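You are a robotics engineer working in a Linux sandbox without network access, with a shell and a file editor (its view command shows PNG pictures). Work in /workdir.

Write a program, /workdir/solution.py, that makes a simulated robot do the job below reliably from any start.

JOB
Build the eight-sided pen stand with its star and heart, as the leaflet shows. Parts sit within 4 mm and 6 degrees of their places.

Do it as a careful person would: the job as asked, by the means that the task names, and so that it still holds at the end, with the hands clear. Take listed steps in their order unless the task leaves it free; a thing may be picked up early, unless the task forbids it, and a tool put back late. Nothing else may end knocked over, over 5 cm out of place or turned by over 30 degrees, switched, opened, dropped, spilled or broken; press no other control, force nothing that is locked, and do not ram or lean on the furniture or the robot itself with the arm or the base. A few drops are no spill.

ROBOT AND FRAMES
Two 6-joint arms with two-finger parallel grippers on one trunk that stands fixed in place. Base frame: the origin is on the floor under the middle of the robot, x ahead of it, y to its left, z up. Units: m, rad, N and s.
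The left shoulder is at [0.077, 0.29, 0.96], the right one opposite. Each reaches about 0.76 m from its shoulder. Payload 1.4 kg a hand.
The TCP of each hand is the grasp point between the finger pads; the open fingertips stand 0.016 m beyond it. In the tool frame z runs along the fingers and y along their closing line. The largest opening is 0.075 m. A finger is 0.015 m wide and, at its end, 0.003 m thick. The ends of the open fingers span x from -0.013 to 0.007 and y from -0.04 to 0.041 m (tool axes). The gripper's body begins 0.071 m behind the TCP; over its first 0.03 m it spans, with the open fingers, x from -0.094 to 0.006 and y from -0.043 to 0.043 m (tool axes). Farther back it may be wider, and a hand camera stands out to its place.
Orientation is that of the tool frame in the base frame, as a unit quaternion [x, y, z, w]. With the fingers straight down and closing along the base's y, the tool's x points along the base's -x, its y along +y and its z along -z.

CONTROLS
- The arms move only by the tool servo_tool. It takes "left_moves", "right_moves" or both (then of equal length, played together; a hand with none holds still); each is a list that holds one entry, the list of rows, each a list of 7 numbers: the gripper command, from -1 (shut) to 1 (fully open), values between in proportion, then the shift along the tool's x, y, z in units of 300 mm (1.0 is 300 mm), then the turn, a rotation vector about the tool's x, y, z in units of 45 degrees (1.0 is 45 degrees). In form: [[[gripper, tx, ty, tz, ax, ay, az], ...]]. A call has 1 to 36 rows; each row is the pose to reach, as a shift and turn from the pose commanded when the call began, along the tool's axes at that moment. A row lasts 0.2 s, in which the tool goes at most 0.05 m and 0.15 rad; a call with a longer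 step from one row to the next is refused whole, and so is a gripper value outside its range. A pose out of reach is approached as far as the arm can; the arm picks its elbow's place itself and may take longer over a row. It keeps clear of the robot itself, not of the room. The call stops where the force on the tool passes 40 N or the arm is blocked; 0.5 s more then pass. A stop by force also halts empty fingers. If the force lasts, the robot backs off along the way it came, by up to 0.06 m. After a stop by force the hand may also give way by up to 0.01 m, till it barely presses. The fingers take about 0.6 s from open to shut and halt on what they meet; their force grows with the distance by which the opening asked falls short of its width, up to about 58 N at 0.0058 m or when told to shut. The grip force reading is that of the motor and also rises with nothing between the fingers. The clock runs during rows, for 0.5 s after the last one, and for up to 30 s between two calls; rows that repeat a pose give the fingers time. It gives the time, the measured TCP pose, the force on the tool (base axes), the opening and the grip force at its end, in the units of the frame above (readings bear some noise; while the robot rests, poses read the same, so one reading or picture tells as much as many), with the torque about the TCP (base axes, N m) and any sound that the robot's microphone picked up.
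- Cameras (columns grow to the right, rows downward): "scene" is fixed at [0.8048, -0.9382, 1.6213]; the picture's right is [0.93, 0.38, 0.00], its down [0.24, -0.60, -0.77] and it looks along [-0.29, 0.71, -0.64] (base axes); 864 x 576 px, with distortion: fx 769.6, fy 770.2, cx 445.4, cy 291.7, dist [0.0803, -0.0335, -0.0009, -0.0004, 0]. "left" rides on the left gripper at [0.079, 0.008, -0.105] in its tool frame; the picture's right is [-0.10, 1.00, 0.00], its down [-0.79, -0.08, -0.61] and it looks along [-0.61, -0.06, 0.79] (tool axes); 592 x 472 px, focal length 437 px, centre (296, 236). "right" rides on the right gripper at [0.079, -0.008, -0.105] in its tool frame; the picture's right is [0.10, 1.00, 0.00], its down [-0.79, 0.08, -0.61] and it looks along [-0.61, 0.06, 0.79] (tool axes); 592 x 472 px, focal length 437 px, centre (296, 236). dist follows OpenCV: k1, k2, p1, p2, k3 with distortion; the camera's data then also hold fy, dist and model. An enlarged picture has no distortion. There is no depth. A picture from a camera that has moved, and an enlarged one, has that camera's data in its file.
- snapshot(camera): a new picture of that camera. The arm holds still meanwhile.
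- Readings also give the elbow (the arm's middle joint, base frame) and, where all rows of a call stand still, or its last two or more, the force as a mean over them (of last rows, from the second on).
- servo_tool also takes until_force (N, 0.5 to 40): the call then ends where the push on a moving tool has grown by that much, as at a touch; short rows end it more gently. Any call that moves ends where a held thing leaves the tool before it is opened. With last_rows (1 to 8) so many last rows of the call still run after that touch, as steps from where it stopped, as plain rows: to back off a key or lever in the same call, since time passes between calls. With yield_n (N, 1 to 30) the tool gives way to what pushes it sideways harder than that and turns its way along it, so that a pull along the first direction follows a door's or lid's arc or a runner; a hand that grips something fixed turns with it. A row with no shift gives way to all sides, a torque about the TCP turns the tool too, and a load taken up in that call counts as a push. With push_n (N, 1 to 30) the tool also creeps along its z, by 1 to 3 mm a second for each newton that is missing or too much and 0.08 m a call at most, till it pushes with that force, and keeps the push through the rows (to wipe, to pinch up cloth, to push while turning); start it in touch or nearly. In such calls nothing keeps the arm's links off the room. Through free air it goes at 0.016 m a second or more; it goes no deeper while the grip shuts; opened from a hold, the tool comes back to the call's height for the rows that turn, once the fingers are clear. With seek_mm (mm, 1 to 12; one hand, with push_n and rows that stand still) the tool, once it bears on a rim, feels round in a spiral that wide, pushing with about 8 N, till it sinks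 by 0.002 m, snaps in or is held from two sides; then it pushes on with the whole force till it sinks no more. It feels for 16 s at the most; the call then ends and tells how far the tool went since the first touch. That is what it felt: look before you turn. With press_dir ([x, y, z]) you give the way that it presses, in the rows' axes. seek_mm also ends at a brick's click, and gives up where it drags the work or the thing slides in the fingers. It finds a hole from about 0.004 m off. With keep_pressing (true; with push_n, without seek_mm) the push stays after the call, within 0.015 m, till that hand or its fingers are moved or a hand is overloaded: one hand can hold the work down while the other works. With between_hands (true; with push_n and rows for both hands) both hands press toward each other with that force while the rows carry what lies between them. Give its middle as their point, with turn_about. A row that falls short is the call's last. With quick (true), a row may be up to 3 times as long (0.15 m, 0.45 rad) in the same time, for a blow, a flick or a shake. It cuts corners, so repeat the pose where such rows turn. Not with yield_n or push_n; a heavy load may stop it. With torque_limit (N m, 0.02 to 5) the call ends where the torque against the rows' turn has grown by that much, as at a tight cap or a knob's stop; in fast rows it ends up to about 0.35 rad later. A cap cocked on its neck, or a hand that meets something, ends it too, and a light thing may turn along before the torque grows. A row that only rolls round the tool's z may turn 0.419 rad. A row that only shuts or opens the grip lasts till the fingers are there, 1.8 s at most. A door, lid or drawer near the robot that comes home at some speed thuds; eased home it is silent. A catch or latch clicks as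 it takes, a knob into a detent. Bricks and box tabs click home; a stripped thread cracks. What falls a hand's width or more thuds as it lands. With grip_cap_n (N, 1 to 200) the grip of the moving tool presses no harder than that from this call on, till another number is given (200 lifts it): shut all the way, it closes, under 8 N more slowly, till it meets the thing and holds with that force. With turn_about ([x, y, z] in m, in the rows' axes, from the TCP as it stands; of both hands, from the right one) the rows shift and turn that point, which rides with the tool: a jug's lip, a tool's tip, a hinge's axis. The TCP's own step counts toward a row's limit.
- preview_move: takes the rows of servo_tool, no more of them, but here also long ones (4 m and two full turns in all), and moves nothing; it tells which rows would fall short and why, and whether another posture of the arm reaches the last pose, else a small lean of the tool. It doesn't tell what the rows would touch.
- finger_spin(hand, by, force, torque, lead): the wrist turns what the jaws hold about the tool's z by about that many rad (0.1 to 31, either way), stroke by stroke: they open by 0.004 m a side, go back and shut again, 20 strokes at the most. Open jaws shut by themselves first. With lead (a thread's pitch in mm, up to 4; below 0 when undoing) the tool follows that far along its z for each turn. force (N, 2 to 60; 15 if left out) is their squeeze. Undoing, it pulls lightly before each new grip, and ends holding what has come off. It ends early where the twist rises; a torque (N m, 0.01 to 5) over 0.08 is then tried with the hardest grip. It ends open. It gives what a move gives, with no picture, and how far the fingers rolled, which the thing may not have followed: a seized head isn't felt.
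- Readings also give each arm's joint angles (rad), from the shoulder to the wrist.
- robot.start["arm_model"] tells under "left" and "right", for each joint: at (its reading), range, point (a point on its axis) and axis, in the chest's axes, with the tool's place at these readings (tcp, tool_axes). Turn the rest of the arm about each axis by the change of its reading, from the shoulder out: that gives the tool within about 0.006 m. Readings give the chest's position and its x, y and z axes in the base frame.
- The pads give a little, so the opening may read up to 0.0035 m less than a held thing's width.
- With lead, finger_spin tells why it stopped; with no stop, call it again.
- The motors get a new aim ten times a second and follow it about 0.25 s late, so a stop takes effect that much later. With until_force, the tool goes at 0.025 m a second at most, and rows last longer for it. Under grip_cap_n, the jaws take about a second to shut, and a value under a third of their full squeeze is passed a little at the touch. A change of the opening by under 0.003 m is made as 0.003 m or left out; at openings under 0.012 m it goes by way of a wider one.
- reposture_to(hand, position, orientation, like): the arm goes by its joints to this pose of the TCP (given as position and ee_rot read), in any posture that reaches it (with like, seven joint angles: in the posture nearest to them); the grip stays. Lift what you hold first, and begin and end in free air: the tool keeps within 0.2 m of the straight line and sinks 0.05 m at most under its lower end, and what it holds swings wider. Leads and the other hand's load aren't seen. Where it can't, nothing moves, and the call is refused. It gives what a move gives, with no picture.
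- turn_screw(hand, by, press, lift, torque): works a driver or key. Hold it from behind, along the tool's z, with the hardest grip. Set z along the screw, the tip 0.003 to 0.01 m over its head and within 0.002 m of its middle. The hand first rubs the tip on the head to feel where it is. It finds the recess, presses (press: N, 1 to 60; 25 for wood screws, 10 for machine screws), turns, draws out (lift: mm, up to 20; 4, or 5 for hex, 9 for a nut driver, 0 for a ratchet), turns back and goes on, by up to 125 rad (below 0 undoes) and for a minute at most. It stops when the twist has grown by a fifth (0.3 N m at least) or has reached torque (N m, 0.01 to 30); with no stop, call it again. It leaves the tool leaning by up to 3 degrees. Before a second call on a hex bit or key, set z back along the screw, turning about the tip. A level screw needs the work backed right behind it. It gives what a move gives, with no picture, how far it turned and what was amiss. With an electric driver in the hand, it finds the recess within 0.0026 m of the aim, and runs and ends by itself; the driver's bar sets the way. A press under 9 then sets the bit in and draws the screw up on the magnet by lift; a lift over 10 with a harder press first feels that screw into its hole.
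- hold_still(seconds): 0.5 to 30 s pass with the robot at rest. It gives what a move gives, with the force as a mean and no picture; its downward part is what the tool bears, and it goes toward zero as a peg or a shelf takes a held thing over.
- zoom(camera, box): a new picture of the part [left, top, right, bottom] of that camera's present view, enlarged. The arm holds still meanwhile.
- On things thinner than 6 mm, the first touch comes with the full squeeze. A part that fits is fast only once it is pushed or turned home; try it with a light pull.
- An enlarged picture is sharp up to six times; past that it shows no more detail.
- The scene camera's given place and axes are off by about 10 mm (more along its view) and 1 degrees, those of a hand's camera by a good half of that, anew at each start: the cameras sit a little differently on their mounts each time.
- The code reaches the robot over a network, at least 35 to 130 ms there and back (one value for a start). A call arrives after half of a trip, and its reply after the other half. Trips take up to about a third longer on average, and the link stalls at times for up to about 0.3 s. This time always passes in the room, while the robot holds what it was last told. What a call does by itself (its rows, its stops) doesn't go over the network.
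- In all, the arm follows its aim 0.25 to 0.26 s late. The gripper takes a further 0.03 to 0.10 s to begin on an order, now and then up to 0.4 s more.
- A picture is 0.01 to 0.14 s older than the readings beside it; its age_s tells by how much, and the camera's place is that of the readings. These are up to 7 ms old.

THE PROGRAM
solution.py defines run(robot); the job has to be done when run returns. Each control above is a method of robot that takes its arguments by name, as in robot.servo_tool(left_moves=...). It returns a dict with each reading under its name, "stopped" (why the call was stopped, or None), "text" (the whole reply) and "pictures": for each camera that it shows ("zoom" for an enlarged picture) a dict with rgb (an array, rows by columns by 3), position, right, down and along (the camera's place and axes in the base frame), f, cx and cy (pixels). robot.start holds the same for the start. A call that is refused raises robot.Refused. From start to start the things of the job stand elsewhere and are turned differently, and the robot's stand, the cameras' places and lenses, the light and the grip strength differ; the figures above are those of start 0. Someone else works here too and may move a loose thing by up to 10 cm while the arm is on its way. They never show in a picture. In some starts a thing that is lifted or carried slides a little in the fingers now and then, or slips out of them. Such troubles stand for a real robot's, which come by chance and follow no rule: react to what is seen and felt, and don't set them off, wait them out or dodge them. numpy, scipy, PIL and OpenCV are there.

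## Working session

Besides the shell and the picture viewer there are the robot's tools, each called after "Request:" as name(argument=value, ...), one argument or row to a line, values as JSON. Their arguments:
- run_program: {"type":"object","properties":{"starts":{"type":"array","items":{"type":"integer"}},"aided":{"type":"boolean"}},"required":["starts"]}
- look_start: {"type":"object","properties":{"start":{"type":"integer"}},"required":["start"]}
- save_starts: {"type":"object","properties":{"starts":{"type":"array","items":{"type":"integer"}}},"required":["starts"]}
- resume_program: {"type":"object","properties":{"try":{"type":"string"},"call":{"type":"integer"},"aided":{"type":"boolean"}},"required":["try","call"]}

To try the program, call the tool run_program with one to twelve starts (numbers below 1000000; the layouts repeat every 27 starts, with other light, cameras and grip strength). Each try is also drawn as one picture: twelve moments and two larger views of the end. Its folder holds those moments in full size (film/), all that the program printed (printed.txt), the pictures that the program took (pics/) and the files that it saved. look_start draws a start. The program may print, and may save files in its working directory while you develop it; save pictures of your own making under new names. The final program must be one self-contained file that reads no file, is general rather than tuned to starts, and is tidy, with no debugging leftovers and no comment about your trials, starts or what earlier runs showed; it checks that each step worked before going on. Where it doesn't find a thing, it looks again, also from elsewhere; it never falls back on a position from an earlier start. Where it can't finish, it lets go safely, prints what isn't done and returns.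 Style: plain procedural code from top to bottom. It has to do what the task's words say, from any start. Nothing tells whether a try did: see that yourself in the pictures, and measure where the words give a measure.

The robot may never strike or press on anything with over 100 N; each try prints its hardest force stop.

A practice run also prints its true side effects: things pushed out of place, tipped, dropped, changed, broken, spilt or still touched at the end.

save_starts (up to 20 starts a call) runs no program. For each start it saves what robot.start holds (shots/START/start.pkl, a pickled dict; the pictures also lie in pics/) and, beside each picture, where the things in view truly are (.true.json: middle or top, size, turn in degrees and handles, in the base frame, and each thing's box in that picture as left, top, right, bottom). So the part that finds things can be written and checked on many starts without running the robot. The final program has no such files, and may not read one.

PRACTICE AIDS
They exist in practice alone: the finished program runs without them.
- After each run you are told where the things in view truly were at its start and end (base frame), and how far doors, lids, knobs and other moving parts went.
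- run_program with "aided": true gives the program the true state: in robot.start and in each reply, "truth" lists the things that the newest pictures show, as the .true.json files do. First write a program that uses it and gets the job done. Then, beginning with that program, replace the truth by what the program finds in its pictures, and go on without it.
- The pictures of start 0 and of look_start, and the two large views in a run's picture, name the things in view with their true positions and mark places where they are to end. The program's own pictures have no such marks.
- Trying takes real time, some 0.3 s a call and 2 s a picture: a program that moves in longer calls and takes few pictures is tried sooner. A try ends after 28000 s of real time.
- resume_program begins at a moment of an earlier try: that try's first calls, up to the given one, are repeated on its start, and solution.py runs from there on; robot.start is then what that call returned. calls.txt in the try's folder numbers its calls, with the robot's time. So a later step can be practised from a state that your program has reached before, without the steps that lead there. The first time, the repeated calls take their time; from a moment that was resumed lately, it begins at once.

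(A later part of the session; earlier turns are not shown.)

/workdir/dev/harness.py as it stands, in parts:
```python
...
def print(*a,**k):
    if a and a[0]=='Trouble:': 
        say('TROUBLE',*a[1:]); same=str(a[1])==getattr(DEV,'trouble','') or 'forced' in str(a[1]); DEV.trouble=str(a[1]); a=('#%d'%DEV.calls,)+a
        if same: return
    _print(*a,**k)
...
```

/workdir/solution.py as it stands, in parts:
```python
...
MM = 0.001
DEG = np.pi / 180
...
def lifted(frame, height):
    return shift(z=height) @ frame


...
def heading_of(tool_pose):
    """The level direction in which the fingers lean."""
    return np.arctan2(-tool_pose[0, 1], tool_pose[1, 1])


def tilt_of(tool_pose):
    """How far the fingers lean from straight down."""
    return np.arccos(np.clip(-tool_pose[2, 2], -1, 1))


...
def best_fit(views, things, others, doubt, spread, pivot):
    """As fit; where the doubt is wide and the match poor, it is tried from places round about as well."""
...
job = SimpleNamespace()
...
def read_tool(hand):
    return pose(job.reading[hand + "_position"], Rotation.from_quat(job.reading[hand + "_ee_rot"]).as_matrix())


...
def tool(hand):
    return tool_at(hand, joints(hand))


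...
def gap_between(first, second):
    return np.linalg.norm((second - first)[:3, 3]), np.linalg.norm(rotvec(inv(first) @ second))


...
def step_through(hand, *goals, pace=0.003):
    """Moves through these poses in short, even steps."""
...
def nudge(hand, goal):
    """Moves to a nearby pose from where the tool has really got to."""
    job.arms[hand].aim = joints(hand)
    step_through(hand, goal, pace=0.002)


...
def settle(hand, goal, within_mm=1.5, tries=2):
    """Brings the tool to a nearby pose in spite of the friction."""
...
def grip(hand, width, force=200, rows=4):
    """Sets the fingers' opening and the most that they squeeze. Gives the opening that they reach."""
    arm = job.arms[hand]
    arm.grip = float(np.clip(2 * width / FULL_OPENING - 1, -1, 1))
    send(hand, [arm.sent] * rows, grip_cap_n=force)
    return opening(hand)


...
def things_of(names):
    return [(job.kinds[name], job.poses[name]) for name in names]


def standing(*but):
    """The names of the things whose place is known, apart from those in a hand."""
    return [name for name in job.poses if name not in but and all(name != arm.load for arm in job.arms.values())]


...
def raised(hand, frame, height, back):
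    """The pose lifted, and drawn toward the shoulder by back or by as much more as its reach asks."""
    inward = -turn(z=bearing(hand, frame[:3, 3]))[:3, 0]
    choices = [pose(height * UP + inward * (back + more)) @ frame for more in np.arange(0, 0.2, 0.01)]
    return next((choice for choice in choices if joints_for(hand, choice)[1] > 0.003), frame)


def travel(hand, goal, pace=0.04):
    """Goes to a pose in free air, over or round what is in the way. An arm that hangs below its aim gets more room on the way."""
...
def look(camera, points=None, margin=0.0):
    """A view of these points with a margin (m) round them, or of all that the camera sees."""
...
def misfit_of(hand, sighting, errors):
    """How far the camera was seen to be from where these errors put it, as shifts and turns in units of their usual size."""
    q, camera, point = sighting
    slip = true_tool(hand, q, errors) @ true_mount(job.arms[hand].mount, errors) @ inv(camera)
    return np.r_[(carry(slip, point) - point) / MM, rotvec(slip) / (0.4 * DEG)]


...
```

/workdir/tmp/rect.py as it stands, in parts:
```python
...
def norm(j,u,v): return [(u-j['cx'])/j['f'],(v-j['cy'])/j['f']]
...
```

View /workdir/tmp/m.png

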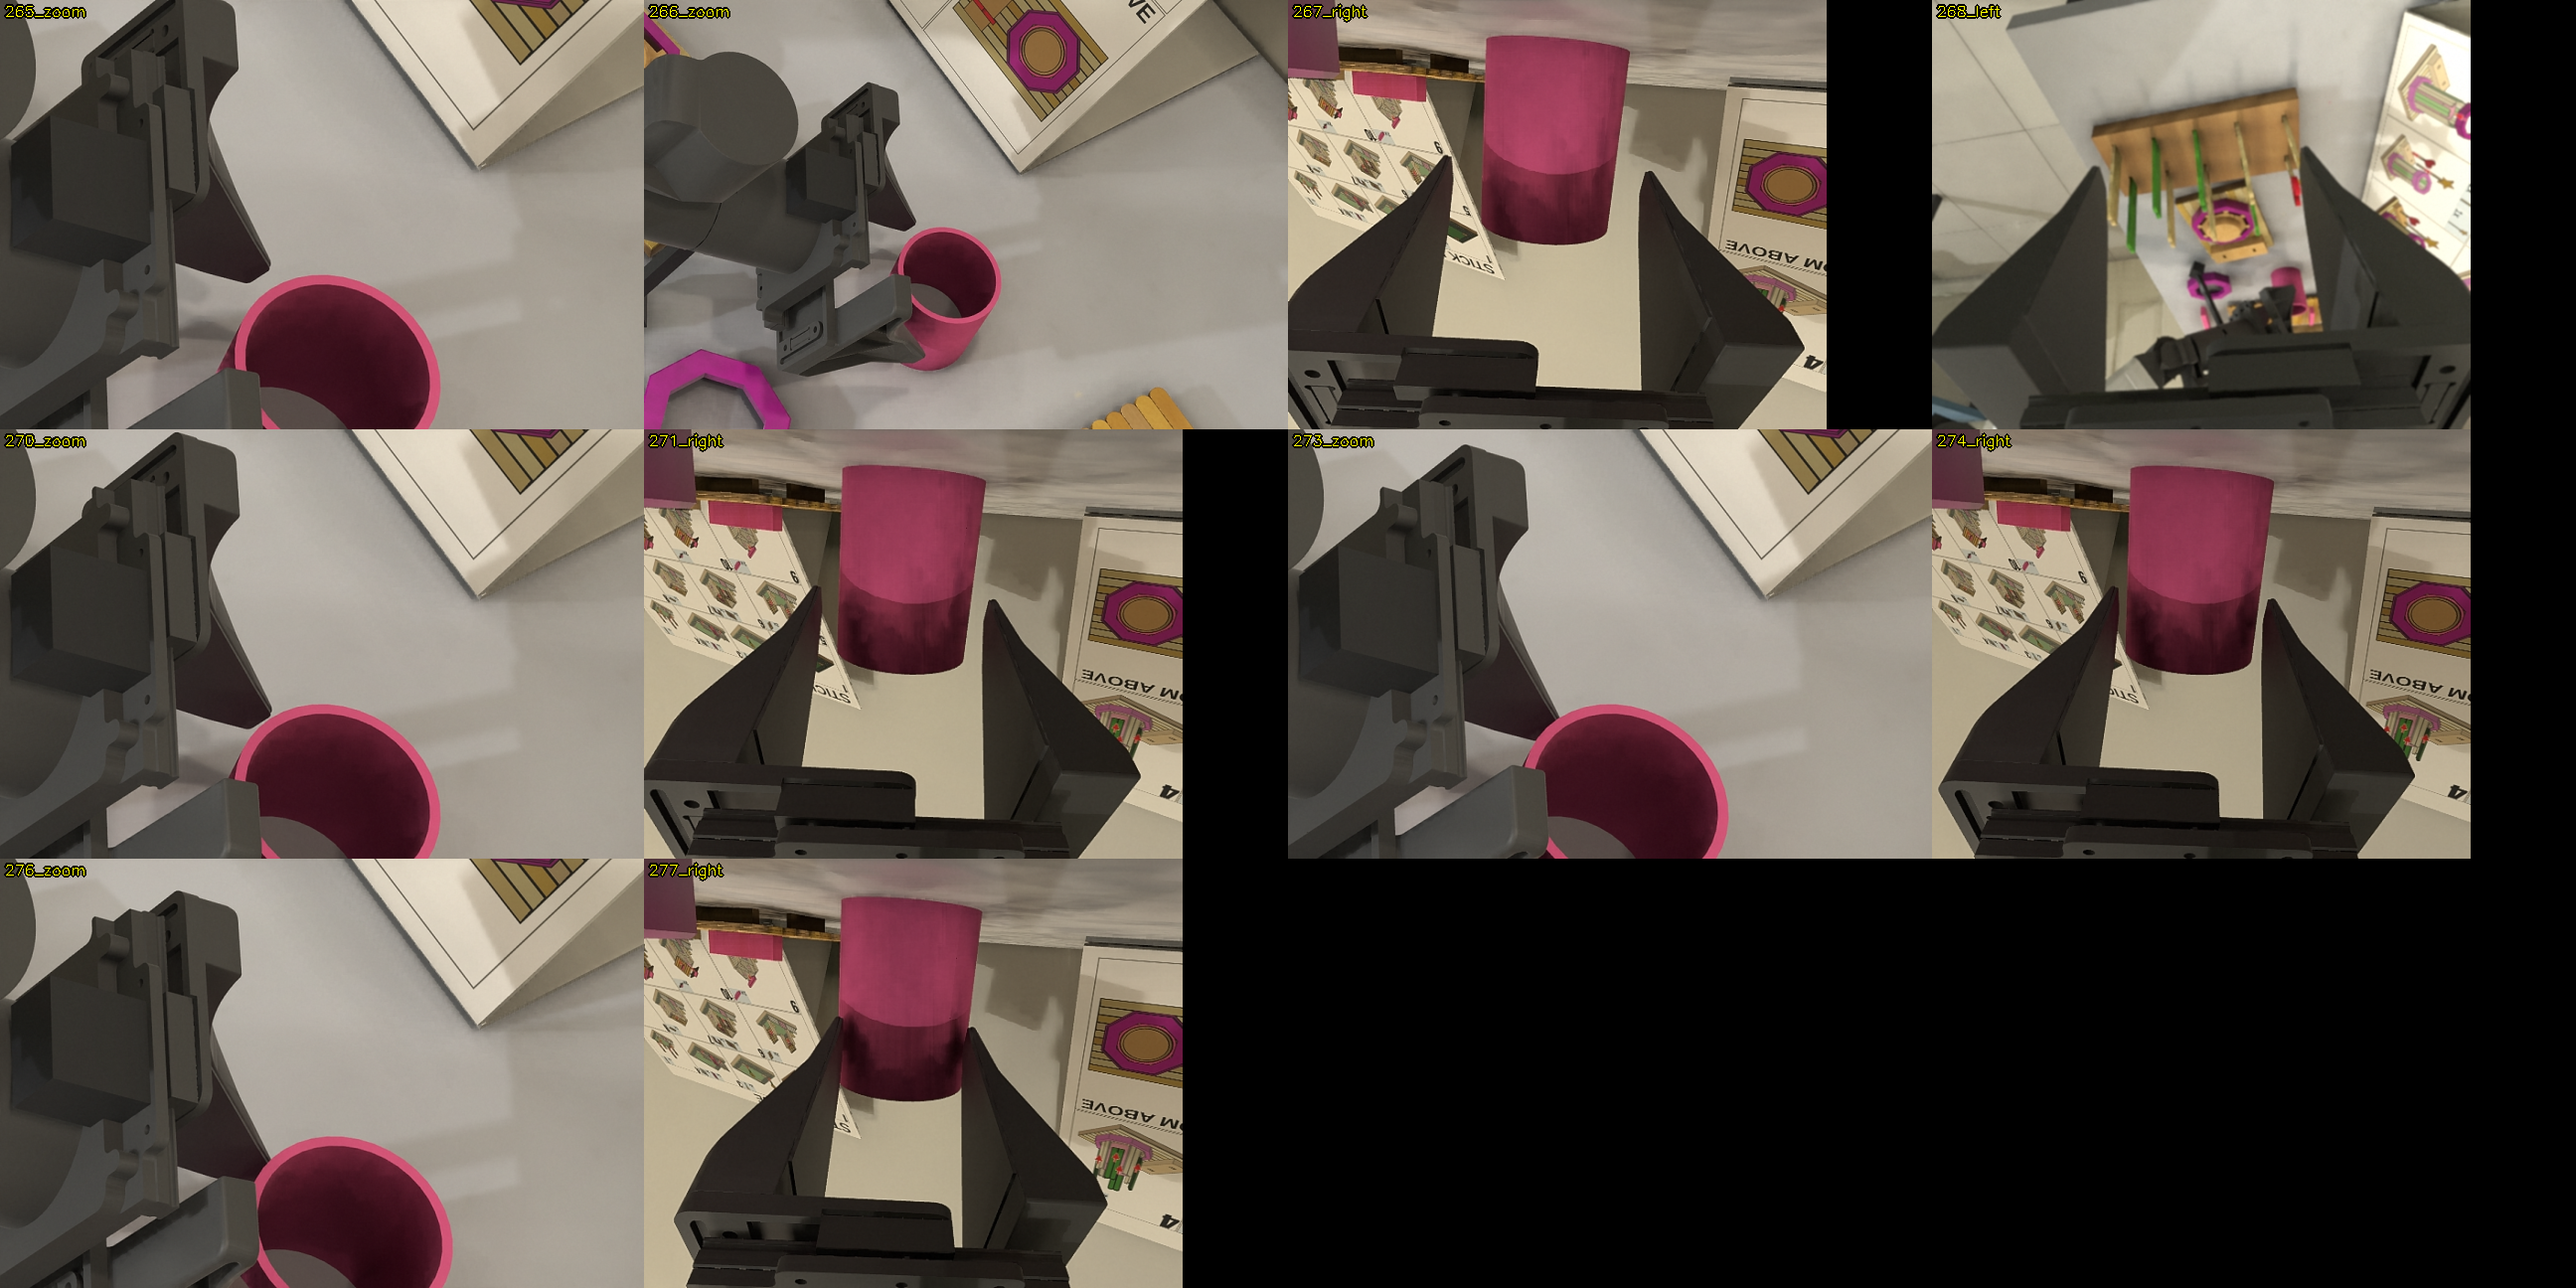

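```bash
cd /workdir && sed -n 95,270p src/c_vision.py
```

```text
    colours = cv2.remap(view["rgb"], spots[..., 0], spots[..., 1], cv2.INTER_LINEAR, borderMode=cv2.BORDER_REPLICATE)
    slope = np.linalg.norm(np.roll(colours, -2, 1) - np.roll(colours, 2, 1), axis=2)
    peak = (slope >= np.roll(slope, 1, 1)) & (slope > np.roll(slope, -1, 1)) & (np.abs(offsets) <= reach)
    score = peak * fits * np.minimum(slope / 0.15, 1) * np.sqrt(slope) * np.exp(-0.7 * (offsets / reach) ** 2)
    rows, best = np.arange(len(points)), np.clip(score.argmax(1), 1, len(offsets) - 2)
    a, b, c = slope[rows, best - 1], slope[rows, best], slope[rows, best + 1]
    found = offsets[best] + step * np.clip(0.5 * (a - c) / np.minimum(a - 2 * b + c, -1e-6), -1, 1)
    return found, (score[rows, best] > 0) * fits[rows, best] * np.minimum(b / 0.1, 1)


def fit(views, things, others, reaches, spread, pivot=None):
    """Moves the things as one body till their edges match the views.

    Reaches are the search widths of the rounds, in m; spread is how far the pivot, or else the first thing, may be off
    (three shifts, three turns, in its own axes). Gives the motion and the share of edge points that match.
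    """
    origin, change = things[0][1] if pivot is None else pivot, np.zeros(6)
    shares = []
    for reach in reaches:
        here = origin @ pose(change[:3], rot(change[3:]))
        slopes, errors, weights, widths = [np.zeros((0, 6))], [[]], [[]], [[]]
        for view in views:
            outline = outline_of(view, moved(here @ inv(origin), things), others)
            points, normals = outline[:2]
            if len(points) < 4:
                continue
            pixels = project(view, points)
            scale = view["f"] / np.linalg.norm(points - view["camera"][:3, 3], axis=1).mean()
            found, weight = find_edges(view, outline, max(reach * scale, 1.5))
            nudges = [origin @ pose(x[:3], rot(x[3:])) @ inv(here) for x in change + 1e-5 * np.eye(6)]
            slopes.append(np.array([((project(view, carry(nudge, points)) - pixels) * normals).sum(1)
                                    for nudge in nudges]).T / (1e-5 * scale))
            errors.append(found / scale)
            weights.append(weight)
            widths.append(np.full(len(points), max(reach / 4, 0.4 / scale)))
        slopes, errors, weights, widths = (np.concatenate(x) for x in (slopes, errors, weights, widths))
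        if (weights > 0).sum() < 8:
            return np.eye(4), 0.0
        step, stiffness = np.zeros(6), 1 / np.square(spread)
        for softness in (4, 2, 1, 1, 1, 1):
            trust = weights / (1 + ((errors - slopes @ step) / (softness * widths)) ** 2) ** 2 / (3 * widths) ** 2
            step = np.linalg.solve(slopes.T * trust @ slopes + np.diag(stiffness), slopes.T @ (trust * errors) - stiffness * change)
        change += step
        shares.append(np.mean((weights > 0.1) & (np.abs(errors - slopes @ step) < 2.5 * widths)))
    return origin @ pose(change[:3], rot(change[3:])) @ inv(origin), max(shares[-3:])


def agreement(views, things, others):
    """How many edge points of the things match the views, less half of those that don't."""
    matches = [find_edges(view, outline, max(MM * view["f"] / distance_to(view, things), 1.5))[1] > 0.1
               for view in views for outline in [outline_of(view, things, others)] if len(outline[0])]
    return sum(match.sum() - 0.5 * (~match).sum() for match in matches)


def best_fit(views, things, others, doubt, spread, pivot):
    """As fit; where the doubt is wide and the match poor, it is tried from places round about as well."""
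    best = fit(views, things, others, reaches_for(2.5 * doubt), spread, pivot)
    if doubt < 4 * MM or best[1] > 0.9:
        return best
    to_beat = 1.15 * agreement(views, moved(best[0], things), others) + 12
    for offset in NEIGHBOURS:
        step = pose(things[0][1][:3, :3] @ offset)
        motion, share = fit(views, moved(step, things), others, reaches_for(0.02), np.maximum(spread, WIDE), step @ pivot)
        merit = agreement(views, moved(motion @ step, things), others)
        if merit > to_beat:
            best, to_beat = (motion @ step, share), merit
    return best


def gain(view, points, things, instead):
    """How much better, on average, some things explain the colours at these points than others would instead."""
    pixels = project(view, points)
    first, second = (SHOWS_AS[trace(view, pixels, guess)[1], classes_at(view, pixels)] for guess in (things, instead))
    return np.mean((first - second) * within(view, pixels))


def points_of(things, every=5):
    return np.vstack([carry(frame, solid["points"][::every]) for kind, frame in things for solid in SHAPES[kind]])


def middle_of(kind):
    return points_of([(kind, np.eye(4))], 1)[:, 2].max() / 2


def slide(view, things, others, reach):
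    """The shift in pixels, up to reach, that lays the things' colours best over the picture, and its merit."""
    corners = project(view, points_of(things))
    low, high = np.maximum(corners.min(0), -reach), np.minimum(corners.max(0), view["size"] + reach)
    if (high - low).min() < 4:
        return np.zeros(2), 0.0
    cell = max(1.5, np.sqrt(np.prod(high - low)) / 70)
    low, high = low - 3 * cell, high + 3 * cell
    grid = np.stack(np.meshgrid(np.arange(low[0], high[0], cell), np.arange(low[1], high[1], cell)), -1)
    _, colour, owner = (x.reshape(grid.shape[:2]) for x in trace(view, grid.reshape(-1, 2), things + others))
    own = (owner >= 0) & (owner < len(things))
    count = int(reach / cell) + 1
    wide = np.stack(np.meshgrid(*(low[i] + cell * np.arange(-count, grid.shape[1 - i] + count) for i in (0, 1))), -1)
    seen, valid = classes_at(view, wide), within(view, wide)
    score, full = np.zeros((2 * count + 1, 2 * count + 1), np.float32), 1e-6
    for wanted in np.unique(colour[own]):
        mask = own & (colour == wanted)
        unlike = (cv2.dilate(mask.astype(np.uint8), np.ones((7, 7))) > 0) & (SHOWS_AS[colour] @ SHOWS_AS[wanted] < 0.9)
        template = (mask - 0.6 * unlike * min(1, mask.sum() / max(unlike.sum(), 1))) / np.sqrt(mask.sum() + 30)
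        shown = np.where(valid & (seen != DARK), SHOWS_AS[wanted, seen], 0.3)
        score += cv2.matchTemplate(shown.astype(np.float32), template.astype(np.float32), cv2.TM_CCORR)
        full += template[mask].sum()
    offsets = np.stack(np.meshgrid(*[np.arange(-count, count + 1) * cell] * 2), -1)
    best = np.unravel_index((score - 0.05 * full * np.square(offsets / reach).sum(-1)).argmax(), score.shape)
    return offsets[best], score[best] / full


def distance_to(view, things):
    return np.linalg.norm(np.mean([frame[:3, 3] for _, frame in things], 0) - view["camera"][:3, 3])


def reaches_for(doubt):
    return [r * MM for r in (12, 8, 6, 4, 3, 2, 1.2, 0.8) if r * MM <= max(doubt / 2.5, 3 * MM)]


def on_level(view, pixel, height):
    ray, eye = rays_of(view, np.array([pixel]))[0], view["camera"][:3, 3]
    return eye + ray * (height - eye[2]) / min(ray[2], -0.05)


def moved(motion, things):
    return [(kind, motion @ frame) for kind, frame in things]


def slide_level(view, things, others, doubt):
    """The level shift, up to doubt (m), that lays the things best over the picture, and its merit."""
    offset, merit = slide(view, things, others, doubt * view["f"] / distance_to(view, things))
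    middle = things[0][1][:3, 3]
    return pose(on_level(view, project(view, middle) + offset, middle[2]) - middle), merit


def aim_camera(view, things, others, doubt):
    """Corrects the view's camera, which may be off by doubt (m, at the things), so that the things match."""
    if doubt > 4 * MM:
        x, y = slide(view, things, others, doubt * view["f"] / distance_to(view, things))[0] / view["f"]
        view["camera"] = view["camera"] @ turn(y, -x, 0)
    motion, share = fit([view], things, others, reaches_for(doubt), [doubt] * 3 + [min(doubt / 0.3, 4 * DEG)] * 3)
    view["camera"] = inv(motion) @ view["camera"]
    return share


def patches_of(view, colour, span, others):
    """The pixels round which a colour, as far as the other things don't explain it, is densest over a span (m)."""
    shown = SHOWS_AS[colour, view["classes"]]
    rows, columns = np.nonzero(shown)
    _, expected, owner = trace(view, np.c_[columns, rows], others)
    shown[rows, columns] *= (owner < 0) | ((expected == WOOD) & (SHOWS_AS[WOOD, view["classes"][rows, columns]] < 1))
    blur = span * view["f"] / 6
    density = cv2.GaussianBlur(shown, (0, 0), blur)
    while density.max() > 0.1:
        pixel = np.unravel_index(density.argmax(), density.shape)[::-1]
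        cv2.circle(density, [int(x) for x in pixel], int(4 * blur), 0, -1)
        yield pixel


def search(view, things, others, colour, period):
    """Tries things that rest on a level at every patch of a colour. Gives the motions, the likeliest first."""
    own = np.vstack([carry(frame, solid["points"]) for kind, frame in things for solid in SHAPES[kind]
                     if solid["colour"] == colour])
    middle, span = own.mean(0), np.ptp(own, axis=0)[:2].max()
    tries = []
    for pixel in patches_of(view, colour, min(span, 0.09), others):
        spot = on_level(view, pixel, middle[2])
        if spot[0] < 0.2 or np.hypot(*spot[:2]) > 0.9:
            continue
        turns = []
        for angle in np.arange(0, period, min(15 * DEG, 0.03 / span)):
            motion = pose(spot) @ turn(z=angle) @ pose(-middle)
            step, merit = slide_level(view, moved(motion, things), others, max(0.4 * span, 0.05))
            turns.append((merit, step @ motion))
        tries.append(max(turns, key=lambda entry: entry[0]))
    return [motion for merit, motion in sorted(tries, key=lambda entry: -entry[0]) if merit > 0.3]
```

```bash
cd /workdir && cat src/m_build.py; cat dev/lib.py | head -40; cat dev/build.py
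```

```text
# ---------------------------------------------------------------- the leaflet's steps

MOUTH, SEAT_DEPTH, RIM_SEAT = 29.6 * MM, 16 * MM, 117 * MM
SLOTS = dict(star=shift(-78 * MM, 24 * MM, MOUTH), heart=shift(-78 * MM, -24 * MM, MOUTH))
SIDE_STEPS = (-0.4, -0.4, -1.4, 0.6, -0.4, -2.4, 1.6, -1.4, 0.6)


def pocket(angle):
    """The mouth of the pocket that lies in this direction (degrees) from the ring's middle, in the base's axes."""
    return turn(z=angle * DEG) @ shift(32.05 * MM, 0, MOUTH) @ turn(z=90 * DEG)


def target(hand, seat):
    """A place on the base, turned to suit the way that the hand holds its load."""
    arm = job.arms[hand]
    return facing(hand, arm.load, arm.hold, job.poses["base"] @ seat)


def offset_from(hand, seat):
    """Where the load is from a place on the base, in mm."""
    return (inv(target(hand, seat)) @ load_pose(hand))[:3, 3] / MM


def slouch(name, seat):
    """Measures a part that was let go in its seat. Gives its pose, and how far (m) its middle lies from its place."""
    hand = "left" if job.kinds[name] in STICKS else "right"
    spread = [1 * MM, 1 * MM, 2 * MM, 3 * DEG, 3 * DEG, 1 * DEG] if hand == "left" else [4 * MM] * 3 + [3 * DEG] * 3
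    seen = measure(hand, name, seat, 6 * MM, spread, seat)
    if seen is None:
        return None, np.inf
    middle = shift(z=middle_of(job.kinds[name]))
    return seen, gap_between(seen @ middle, seat @ middle)[0] + max(lean_of(seen) - 5 * DEG, 0)


def centre_load(hand, seat):
    """Stands the load straight on the floor of its seat. Gives whether it is in that seat."""
    arm = job.arms[hand]
    for number, within_mm in enumerate((1.2, 1.2, 2, 2.5, 2.5)):
        hidden = not measure_load(hand, 2 * MM, needed=False)
        foot = offset_from(hand, seat)
        top = inv(target(hand, seat)) @ load_pose(hand) @ shift(z=carry(inv(arm.hold), PAD)[2])
        if hidden or number == 4 or np.hypot(*foot[:2]) > 3.5 or (np.hypot(*top[:2, 3]) < within_mm * MM and foot[2] < 1.5):
            return np.hypot(*foot[:2]) <= 3.5 and foot[2] < 8.5
        nudge(hand, tool_for(hand, lifted(target(hand, seat), -0.5 * MM)))


def seat_load(hand, seat, width):
    """Lets go of the load in its seat and makes sure that it stays there. Gives False if it is not in the seat yet.

    An ornament or a rim that sags to one side as the fingers open is taken and straightened again.
    The fingers first follow an ornament that leans along them, so that they get the same hold on it as before.
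    """
    arm = job.arms[hand]
    name, hold = arm.load, arm.hold
    for again in (True, True, False):
        if not centre_load(hand, seat):
            return False
        if name not in (*SLOTS, "rim") or not again:
            break
        grip(hand, width)
        place = target(hand, seat)
        seen, far = slouch(name, place)
        if far < 2 * MM:
            break
        if name in SLOTS and seen is not None and abs(rotvec(inv(place) @ seen)[1]) > 1.5 * DEG:
            leaning = place @ turn(y=rotvec(inv(place) @ seen)[1])
            nudge(hand, leaning @ inv(hold))
            arm.hold = inv(tool(hand)) @ leaning
        grip(hand, 0, GRIPS[name][2])
        measure_load(hand, 8 * MM)
    job.stands_in[name] = "base"
    let_go(hand, width, target(hand, seat))
    seen, far = slouch(name, job.poses[name])
    if seen is None:
        raise Stuck(f"the {job.kinds[name]} part is lost")
    if far > 3.9 * MM:
        job.poses[name] = seen
        raise Stuck(f"the {job.kinds[name]} part sits crooked")
    job.fitted.add(name)
    return True


def stave_outside(rim):
    """Whether one of the staves looks more like standing outside the rim than inside it."""
    views = stand_views(["scene", "left"], points_of([("rim", rim)]), 2 * MM, things_of(standing("base")) + [("rim", rim)])
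    top = np.array([(x, 0, z) for x in range(-6, 7, 2) for z in range(100, 111, 2)]) * MM
    inside = [(("plain", "green")[k % 2], job.poses["base"] @ lifted(pocket(45 * k), -SEAT_DEPTH)) for k in range(8)]
    for kind, frame in inside:
        leaning = frame @ turn(x=5 * DEG)
        others = [("rim", rim)] + things_of(["liner"]) + [stave for stave in inside if stave[1] is not frame]
        points = np.r_[carry(frame, top), carry(leaning, top)]
        if sum(gain(view, points, [(kind, leaning)] + others, [(kind, frame)] + others) for view in views) > 0.29:
            return True
    return False


def lower_onto(seat, free):
    """Lowers the right hand's load onto a seat, from the height (mm) at which it is free of it.

    The rim goes down a little off the middle, so that the fingertip in it passes inside the staves' tops,
    and by other amounts if it lands on them.
    """
    name = job.arms["right"].load
    off_finger = carry(inv(job.arms["right"].hold), PAD) * (-1, -1, 0) * (name == "rim")

    def at(height, sway=np.eye(4)):
        return tool_for("right", lifted(target("right", seat), height * MM) @ sway)

    park("left")
    travel("right", raised("right", at(free), 0.03, 0))
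    measure_load("right", 8 * MM)
    for share in (0.1, 0.1, 0.04, 0.1, 0.04, 0.0):
        if tilt_of(at(0)) > 75 * DEG:
            raise Stuck(f"the {name} has turned in the fingers")
        aside = pose(share * off_finger)
        settle("right", at(free + 9))
        measure_load("right", 3 * MM)
        if np.hypot(*offset_from("right", seat)[:2]) > 2.5:
            continue
        if name == "rim":
            sways = wobble()
            step_through("right", at(free + 7, sways[0]), at(free - 3, sways[0]))
            play("right", [joints_for("right", at(free - 3, sway))[0] for sway in sways])
            step_through("right", at(free - 3, aside), pace=0.002)
        step_through("right", at(free - 6, aside), pace=0.002)
        if offset_from("right", seat)[2] > free - 2:
            settle("right", at(free - 6, aside), tries=1)
        if offset_from("right", seat)[2] < free - 2:
            step_through("right", at(1, aside), at(-2), pace=0.002)
            measure_load("right", 3 * MM)
            down = offset_from("right", seat)[2] < 3 and not (name == "rim" and stave_outside(load_pose("right")))
            if down and seat_load("right", seat, GRIPS[name][0] * MM):
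                return
        step_through("right", lifted(tool("right"), 0.012))
    raise Stuck(f"the {name} does not go down on its seat")


def insert(mouth, way):
    """Puts the foot of the left hand's load into a narrow hole, coming from one side of it (way).

    The part leans, lands with the low corner of its foot in the hole, and is pushed on till the rest follows.
    It leans to that side as well, so that the fingertips pass the tops of its neighbours.
    """
    _, half_width, lean, side_lean, release = STICKS[job.kinds[job.arms["left"].load]]
    signs = np.array([np.sign(lean), way, 1])

    def at(x, y, z, leaning):
        low_corner = half_width * np.sin(leaning * abs(lean) * DEG)
        return tool_for("left", target("left", mouth) @ pose(signs * (x, y, z + low_corner) * MM)
                        @ turn(-way * np.sqrt(leaning) * side_lean * DEG, leaning * lean * DEG, 0))

    def foot():
        return signs * offset_from("left", mouth)

    park("right")
    travel("left", raised("left", at(-3, 32, 0, 1), 0.026, 0))
    step_through("left", at(-3, 22, 20, 1))
    measure_load("left", 8 * MM)
    for side in SIDE_STEPS:
        step_through("left", at(-3, side + 7, 13, 1), pace=0.005)
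        for _ in range(3):
            nudge("left", at(-3, side, 8, 1))
            measure_load("left", 3 * MM, needed=False)
            if abs(foot()[0] + 3) < 2.5 and abs(foot()[1] - side) < 0.8:
                break
        nudge("left", at(-2.5, side, -3, 1))
        for push in (1.5, 4.5, 7.5):
            if foot()[0] < 0.5 and foot()[2] > -3:
                step_through("left", at(push, side, -5, 0.9), pace=0.001)
        if foot()[2] > -3:
            step_through("left", at(1, side, -8, 0.6), pace=0.002)
        if foot()[2] < -2.5:
            step_through("left", at(0, 0, -10, 0.2), at(0, 0, -17, 0))
            if foot()[2] < -6.5 and seat_load("left", lifted(mouth, -SEAT_DEPTH), release * MM):
                return
            step_through("left", lifted(tool("left"), (2 - foot()[2]) * MM))
        step_through("left", at(-3, side, 10, 1), pace=0.004)
    raise Stuck(f"the {job.kinds[job.arms['left'].load]} part does not go into its hole")


def place_base():
    """Brings the base beside the holder, at the nearer of the two turns for the plain staves."""
    locate("base")
    job.turns = sorted(PLAIN_TURNS, key=lambda block: gap_between(job.poses["base"], work_pose(block))[1]) + GREEN_TURNS
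    bring_base(job.turns[0])


def keep_rim_in_reach():
    """Moves the rim, while the hand can still reach over the base, if it lies behind where the stand will rise."""
    base = work_pose(job.turns[-1])
    stand = [("base", base), ("liner", lifted(base, MOUTH))]
    stand += [("stave", base @ lifted(pocket(45 * k), -SEAT_DEPTH)) for k in range(8)]
    behind = (job.poses["rim"] - base)[:2, 3] @ (base[:3, 3] - shoulder("right"))[:2] > 0
    if behind and approaches("rim", []) and not approaches("rim", stand):
        locate("rim")
        set_aside("rim", work_sweep())


def fit_ring(name, block, height, free):
    """Puts the liner or the rim on.

    It goes by way of a better place on the table if it can't be taken well where it is, or is still held after a mishap.
    """
    park("left")
    bring_base(job.turns[block])
    seat = job.poses["base"] @ shift(z=height)
    grasp = None
    if not job.arms["right"].load:
        locate(name)
        grasp = choose_grasp("right", name, seat)
    if grasp is None or tilt_of(grasp) > FLATTEST[name]:
        set_aside(name, [job.poses["base"]])
    if name == "liner":
        keep_rim_in_reach()
    pick("right", [name], seat)
    lower_onto(shift(z=height), free)
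    park("right")


def fit_stave(number):
    """Turns the base so that the next pocket suits the left hand, and sets a stave of that pocket's colour in it."""
    block, outward = job.turns[number // 2], (1, -1)[number % 2]
    kind = "plain" if block in PLAIN_TURNS else "green"
    mouth = pocket(90 * outward - block - 180)
    bring_base(block)
    names = [name for name in STAVES if job.kinds[name] == kind and name not in job.fitted]
    fetch(names, job.poses["base"] @ lifted(mouth, -SEAT_DEPTH))
    insert(mouth, outward)


def fit_ornament(name):
    locate("base")
    fetch([name], job.poses["base"] @ lifted(SLOTS[name], -SEAT_DEPTH))
    insert(SLOTS[name], -1)


def check_star():
    """Sets the star anew if it was pushed crooked while the heart went in."""
    if "star" in job.fitted:
        park("left")
        locate("base")
        if slouch("star", job.poses["star"])[1] < 3.9 * MM:
            return
        job.fitted.remove("star")
    fit_ornament("star")


STEPS = [("find the parts", survey, ()),
         ("bring the base into reach", place_base, ()),
         ("put on the liner", fit_ring, ("liner", 0, MOUTH, 12)),
         *[(f"set stave {number + 1}", fit_stave, (number,)) for number in range(8)],
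         ("put on the rim", fit_ring, ("rim", -1, RIM_SEAT, 11)),
         ("set the star", fit_ornament, ("star",)),
         ("set the heart", fit_ornament, ("heart",)),
         ("make sure that the star still stands straight", check_star, ())]


def regroup():
    """After a mishap: draws the hands back, and lays down a stick that is held by its edges."""
    for hand, arm in job.arms.items():
        if arm.load and opening(hand) < 0.4 * GRIPS[job.kinds[arm.load]][1] * MM:
            arm.load = None
        if not arm.load and arm.grip == -1:
            grip(hand, min(opening(hand) + 0.02, FULL_OPENING))
    for hand, arm in sorted(job.arms.items(), key=lambda entry: entry[1].load is not None):
        here = tool(hand)
        if here[2, 3] < 0.95:
            step_through(hand, raised(hand, here, 0.025, 0), raised(hand, here, 0.05, 0), pace=0.006)
        park(hand)
    for hand, arm in job.arms.items():
        if arm.load and arm.load not in RADIUS and opening(hand) > 7 * MM:
            lay_down(hand)


def finish():
    """Leaves both hands empty and clear."""
    regroup()
    for hand, arm in job.arms.items():
        if arm.load in RADIUS:
            set_aside(arm.load, [job.poses["base"]])
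        elif arm.load:
            lay_down(hand)


def attempt(step, arguments):
    """Does a step, and again after a mishap. Gives whether it is done."""
    for number in range(8):
        try:
            if number:
                regroup()
            step(*arguments)
            return True
        except (Stuck, job.robot.Refused, ValueError) as trouble:
            print("Trouble:", trouble)
    return False
import sys,pickle,json,glob,time
sys.path.insert(0,'/workdir/dev')
for _f in sorted(glob.glob('/workdir/src/[a-y]_*.py')): exec(compile(open(_f).read(),_f,'exec'))
from mont import montage
np.set_printoptions(precision=4,suppress=True,linewidth=200)
def overlay(view,things,others=[],s=1,reach=2):
    im=np.clip(view['rgb'][...,::-1]*170,0,255).astype(np.uint8)
    im=cv2.resize(im,None,fx=s,fy=s,interpolation=cv2.INTER_CUBIC)
    o=outline_of(view,things,others)
    if len(o[0])==0: return im
    f,w=find_edges(view,o,reach)
    for u,ww in zip(project(view,o[0]),w):
        cv2.circle(im,tuple((((u+0.5)*s-0.5)*16).astype(int)),16,(0,255,0) if ww>0.1 else (255,0,0),-1,cv2.LINE_AA,4)
    return im
PAL=np.array([(160,160,160),(30,30,30),(200,0,200),(180,130,255),(0,0,255),(30,90,170),(170,220,240),(0,255,255),(0,180,0)],np.uint8)
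def classim(view): return PAL[view['classes']]
def truth_of(s): return json.load(open(glob.glob(f'/workdir/shots/{s}/pics/*scene.true.json')[0]))['things']
def true_things(tr):
    out=[]
    for t in tr:
        k={'pen stand base':'base','card liner':'liner','eight-sided rim':'rim','card star':'star','card heart':'heart','plain stave':'plain','green stave':'green','stave holder':'holder'}.get(t['name'])
        if not k: continue
        F=pose(t['centre'])@turn(z=t['yaw']*DEG)@turn(x=-t['tilt']*DEG)@shift(0.026 if k=='base' else 0,0,-t['size'][2]/2)
        out.append((k,F))
    return out
# build.py [dev [FROM_CHECKPOINT|-] [UPTO] [extra files]]
import sys,glob
parts=[open(f).read() for f in sorted(glob.glob('/workdir/src/[a-y]_*.py'))]
a=sys.argv[1:]
if a:
    src=None
    if len(a)>1 and a[1]!='-':
        run,step=a[1].split(':'); src=glob.glob("/workdir/runs/%s*/ck_*_s%s.pkl"%(run,step))[0]; print(src)
    parts+=['\nFROM=%r\nUPTO=%s\n'%(src,a[2] if len(a)>2 else 99),open('/workdir/dev/harness.py').read()]+[open(f).read() for f in a[3:]]
open('/workdir/solution.py','w').write(''.join(parts))
compile(''.join(parts),'solution.py','exec')
```

```bash
cd /workdir && cat final_v9.py > solution.py && cat >> solution.py <<'EOF'


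import pickle
_run = run
class Done(Exception): pass
def ps(F): return '(%.1f %.1f %.1f | t%.1f h%.1f)' % (*(F[:3, 3] * 1000), tilt_of(F) / DEG, heading_of(F) / DEG)
def dump(tag, hand, name):
    view = look(hand)
    pickle.dump((dict((k, v) for k, v in vars(job).items() if k != "robot"), view), open(f"st_{tag}.pkl", "wb"))
    motion, share = best_fit([view], things_of([name]), things_of(standing(name)), 0.02, [0.02, 0.02, 0.02, 2 * DEG, 2 * DEG, 2 * DEG], job.poses[name])
    print(tag, "tool", ps(tool(hand)), "read", ps(read_tool(hand)), "seen-believed", ((motion @ job.poses[name] - job.poses[name])[:3, 3] * 1000).round(1), share)
def pinch(hand, name, grasp, wide, width, force):
    arm = job.arms[hand]
    print("errors", arm.errors.round(4), [round(float(np.linalg.norm(misfit_of(hand, s, arm.errors))), 1) for s in arm.sightings])
    print(name, job.poses[name][:3, 3], "grasp", ps(grasp))
    grip(hand, wide)
    travel(hand, raised(hand, grasp, 0.045, 0.03 if name == "liner" else 0.0))
    dump("a", hand, name)
    settle(hand, lifted(grasp, 0.026))
    dump("b", hand, name)
    step_through(hand, grasp, pace=0.004)
    dump("c", hand, name)
    if gap_between(tool(hand), grasp)[0] > 3.5 * MM:
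        nudge(hand, grasp)
    dump("d", hand, name)
    raise Done


def run(robot):
    start = dict(robot.hold_still(seconds=0.5))
    start["pictures"] = {c: robot.snapshot(camera=c)["pictures"][c] for c in ("scene", "left", "right")}
    try:
        _run(SimpleNamespace(start=start, Refused=robot.Refused, **{n: getattr(robot, n) for n in ("servo_tool", "zoom", "snapshot", "hold_still")}))
    except Done:
        pass
EOF
```

```text
(no output)
```

Request:
resume_program(
  try="086_start373",
  call=218,
)

```text
start 373: the program ran to its end; ended at 476 s after 57 calls; force stops 0; side effects: none; picture: runs/088_start373/film.png
truly, at the start (base frame, m): pen stand base middle [0.627, -0.002, 0.76], turned -147.0 degrees; card liner middle [0.7, -0.202, 0.776], turned 149.0 degrees; eight-sided rim middle [0.492, -0.115, 0.749], turned 84.0 degrees; card star middle [0.501, 0.127, 0.814], turned -43.0 degrees; card heart middle [0.544, 0.085, 0.784], turned -43.0 degrees; plain stave middle [0.374, -0.013, 0.803], turned -43.0 degrees; green stave middle [0.406, 0.021, 0.803], turned -43.0 degrees; plain stave middle [0.445, -0.016, 0.803], turned -43.0 degrees; green stave middle [0.414, -0.05, 0.803], turned -43.0 degrees; plain stave middle [0.477, 0.017, 0.803], turned -43.0 degrees; green stave middle [0.437, 0.054, 0.803], turned -43.0 degrees; plain stave middle [0.469, 0.088, 0.803], turned -43.0 degrees; green stave middle [0.508, 0.051, 0.803], turned -43.0 degrees; stave holder middle [0.455, 0.034, 0.75], turned -43.0 degrees
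truly, at the end (base frame, m): pen stand base middle [0.578, -0.071, 0.76], turned 145.0 degrees; card liner middle [0.773, -0.147, 0.776], turned 150.0 degrees; eight-sided rim middle [0.673, -0.249, 0.749], turned 46.0 degrees; card star middle [0.501, 0.127, 0.814], turned -43.0 degrees; card heart middle [0.544, 0.085, 0.784], turned -43.0 degrees; plain stave middle [0.374, -0.013, 0.803], turned -43.0 degrees; green stave middle [0.406, 0.021, 0.803], turned -43.0 degrees; plain stave middle [0.445, -0.016, 0.803], turned -43.0 degrees; green stave middle [0.414, -0.05, 0.803], turned -43.0 degrees; plain stave middle [0.477, 0.017, 0.803], turned -43.0 degrees; green stave middle [0.437, 0.054, 0.803], turned -43.0 degrees; plain stave middle [0.469, 0.088, 0.803], turned -43.0 degrees; green stave middle [0.508, 0.051, 0.803], turned -43.0 degrees; roof half middle [0.832, -0.314, 0.755], turned -135.0 degrees; roof half middle [0.92, -0.226, 0.755], turned -135.0 degrees; ridge beam middle [0.762, -0.384, 0.753], turned -48.0 degrees
errors [ 0.0026  0.0055 -0.0214 -0.0669  0.001   0.0757  0.0033  0.002  -0.0139
 -0.011   0.0021  0.0043 -0.0426  0.0085 -0.0044 -0.0014 -0.0024 -0.0005] [1.7, 1.2, 1.0, 0.8, 1.1]
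liner [ 0.74879254 -0.13477924  0.74      ] grasp (738.3 -137.2 801.2 | t70.0 h13.5)
a tool (704.7 -141.1 850.5 | t70.1 h13.8) read (737.8 -157.9 833.6 | t65.2 h15.5) seen-believed [ 5.7  4.  -1.4] 0.8769230769230769
b tool (733.1 -135.2 824.8 | t69.5 h13.6) read (766.9 -151.9 807.9 | t64.7 h15.4) seen-believed [10.2  3.8 -1.4] 0.8888888888888888
c tool (736.7 -136.3 805.8 | t70.2 h13.6) read (770.6 -152.9 788.8 | t65.3 h15.3) seen-believed [12.1  2.6 -2.1] 0.9183673469387755
d tool (735.0 -137.6 804.0 | t69.8 h13.6) read (768.7 -154.2 787.1 | t64.9 h15.4) seen-believed [10.6  1.9 -2.1] 0.9117647058823529
```

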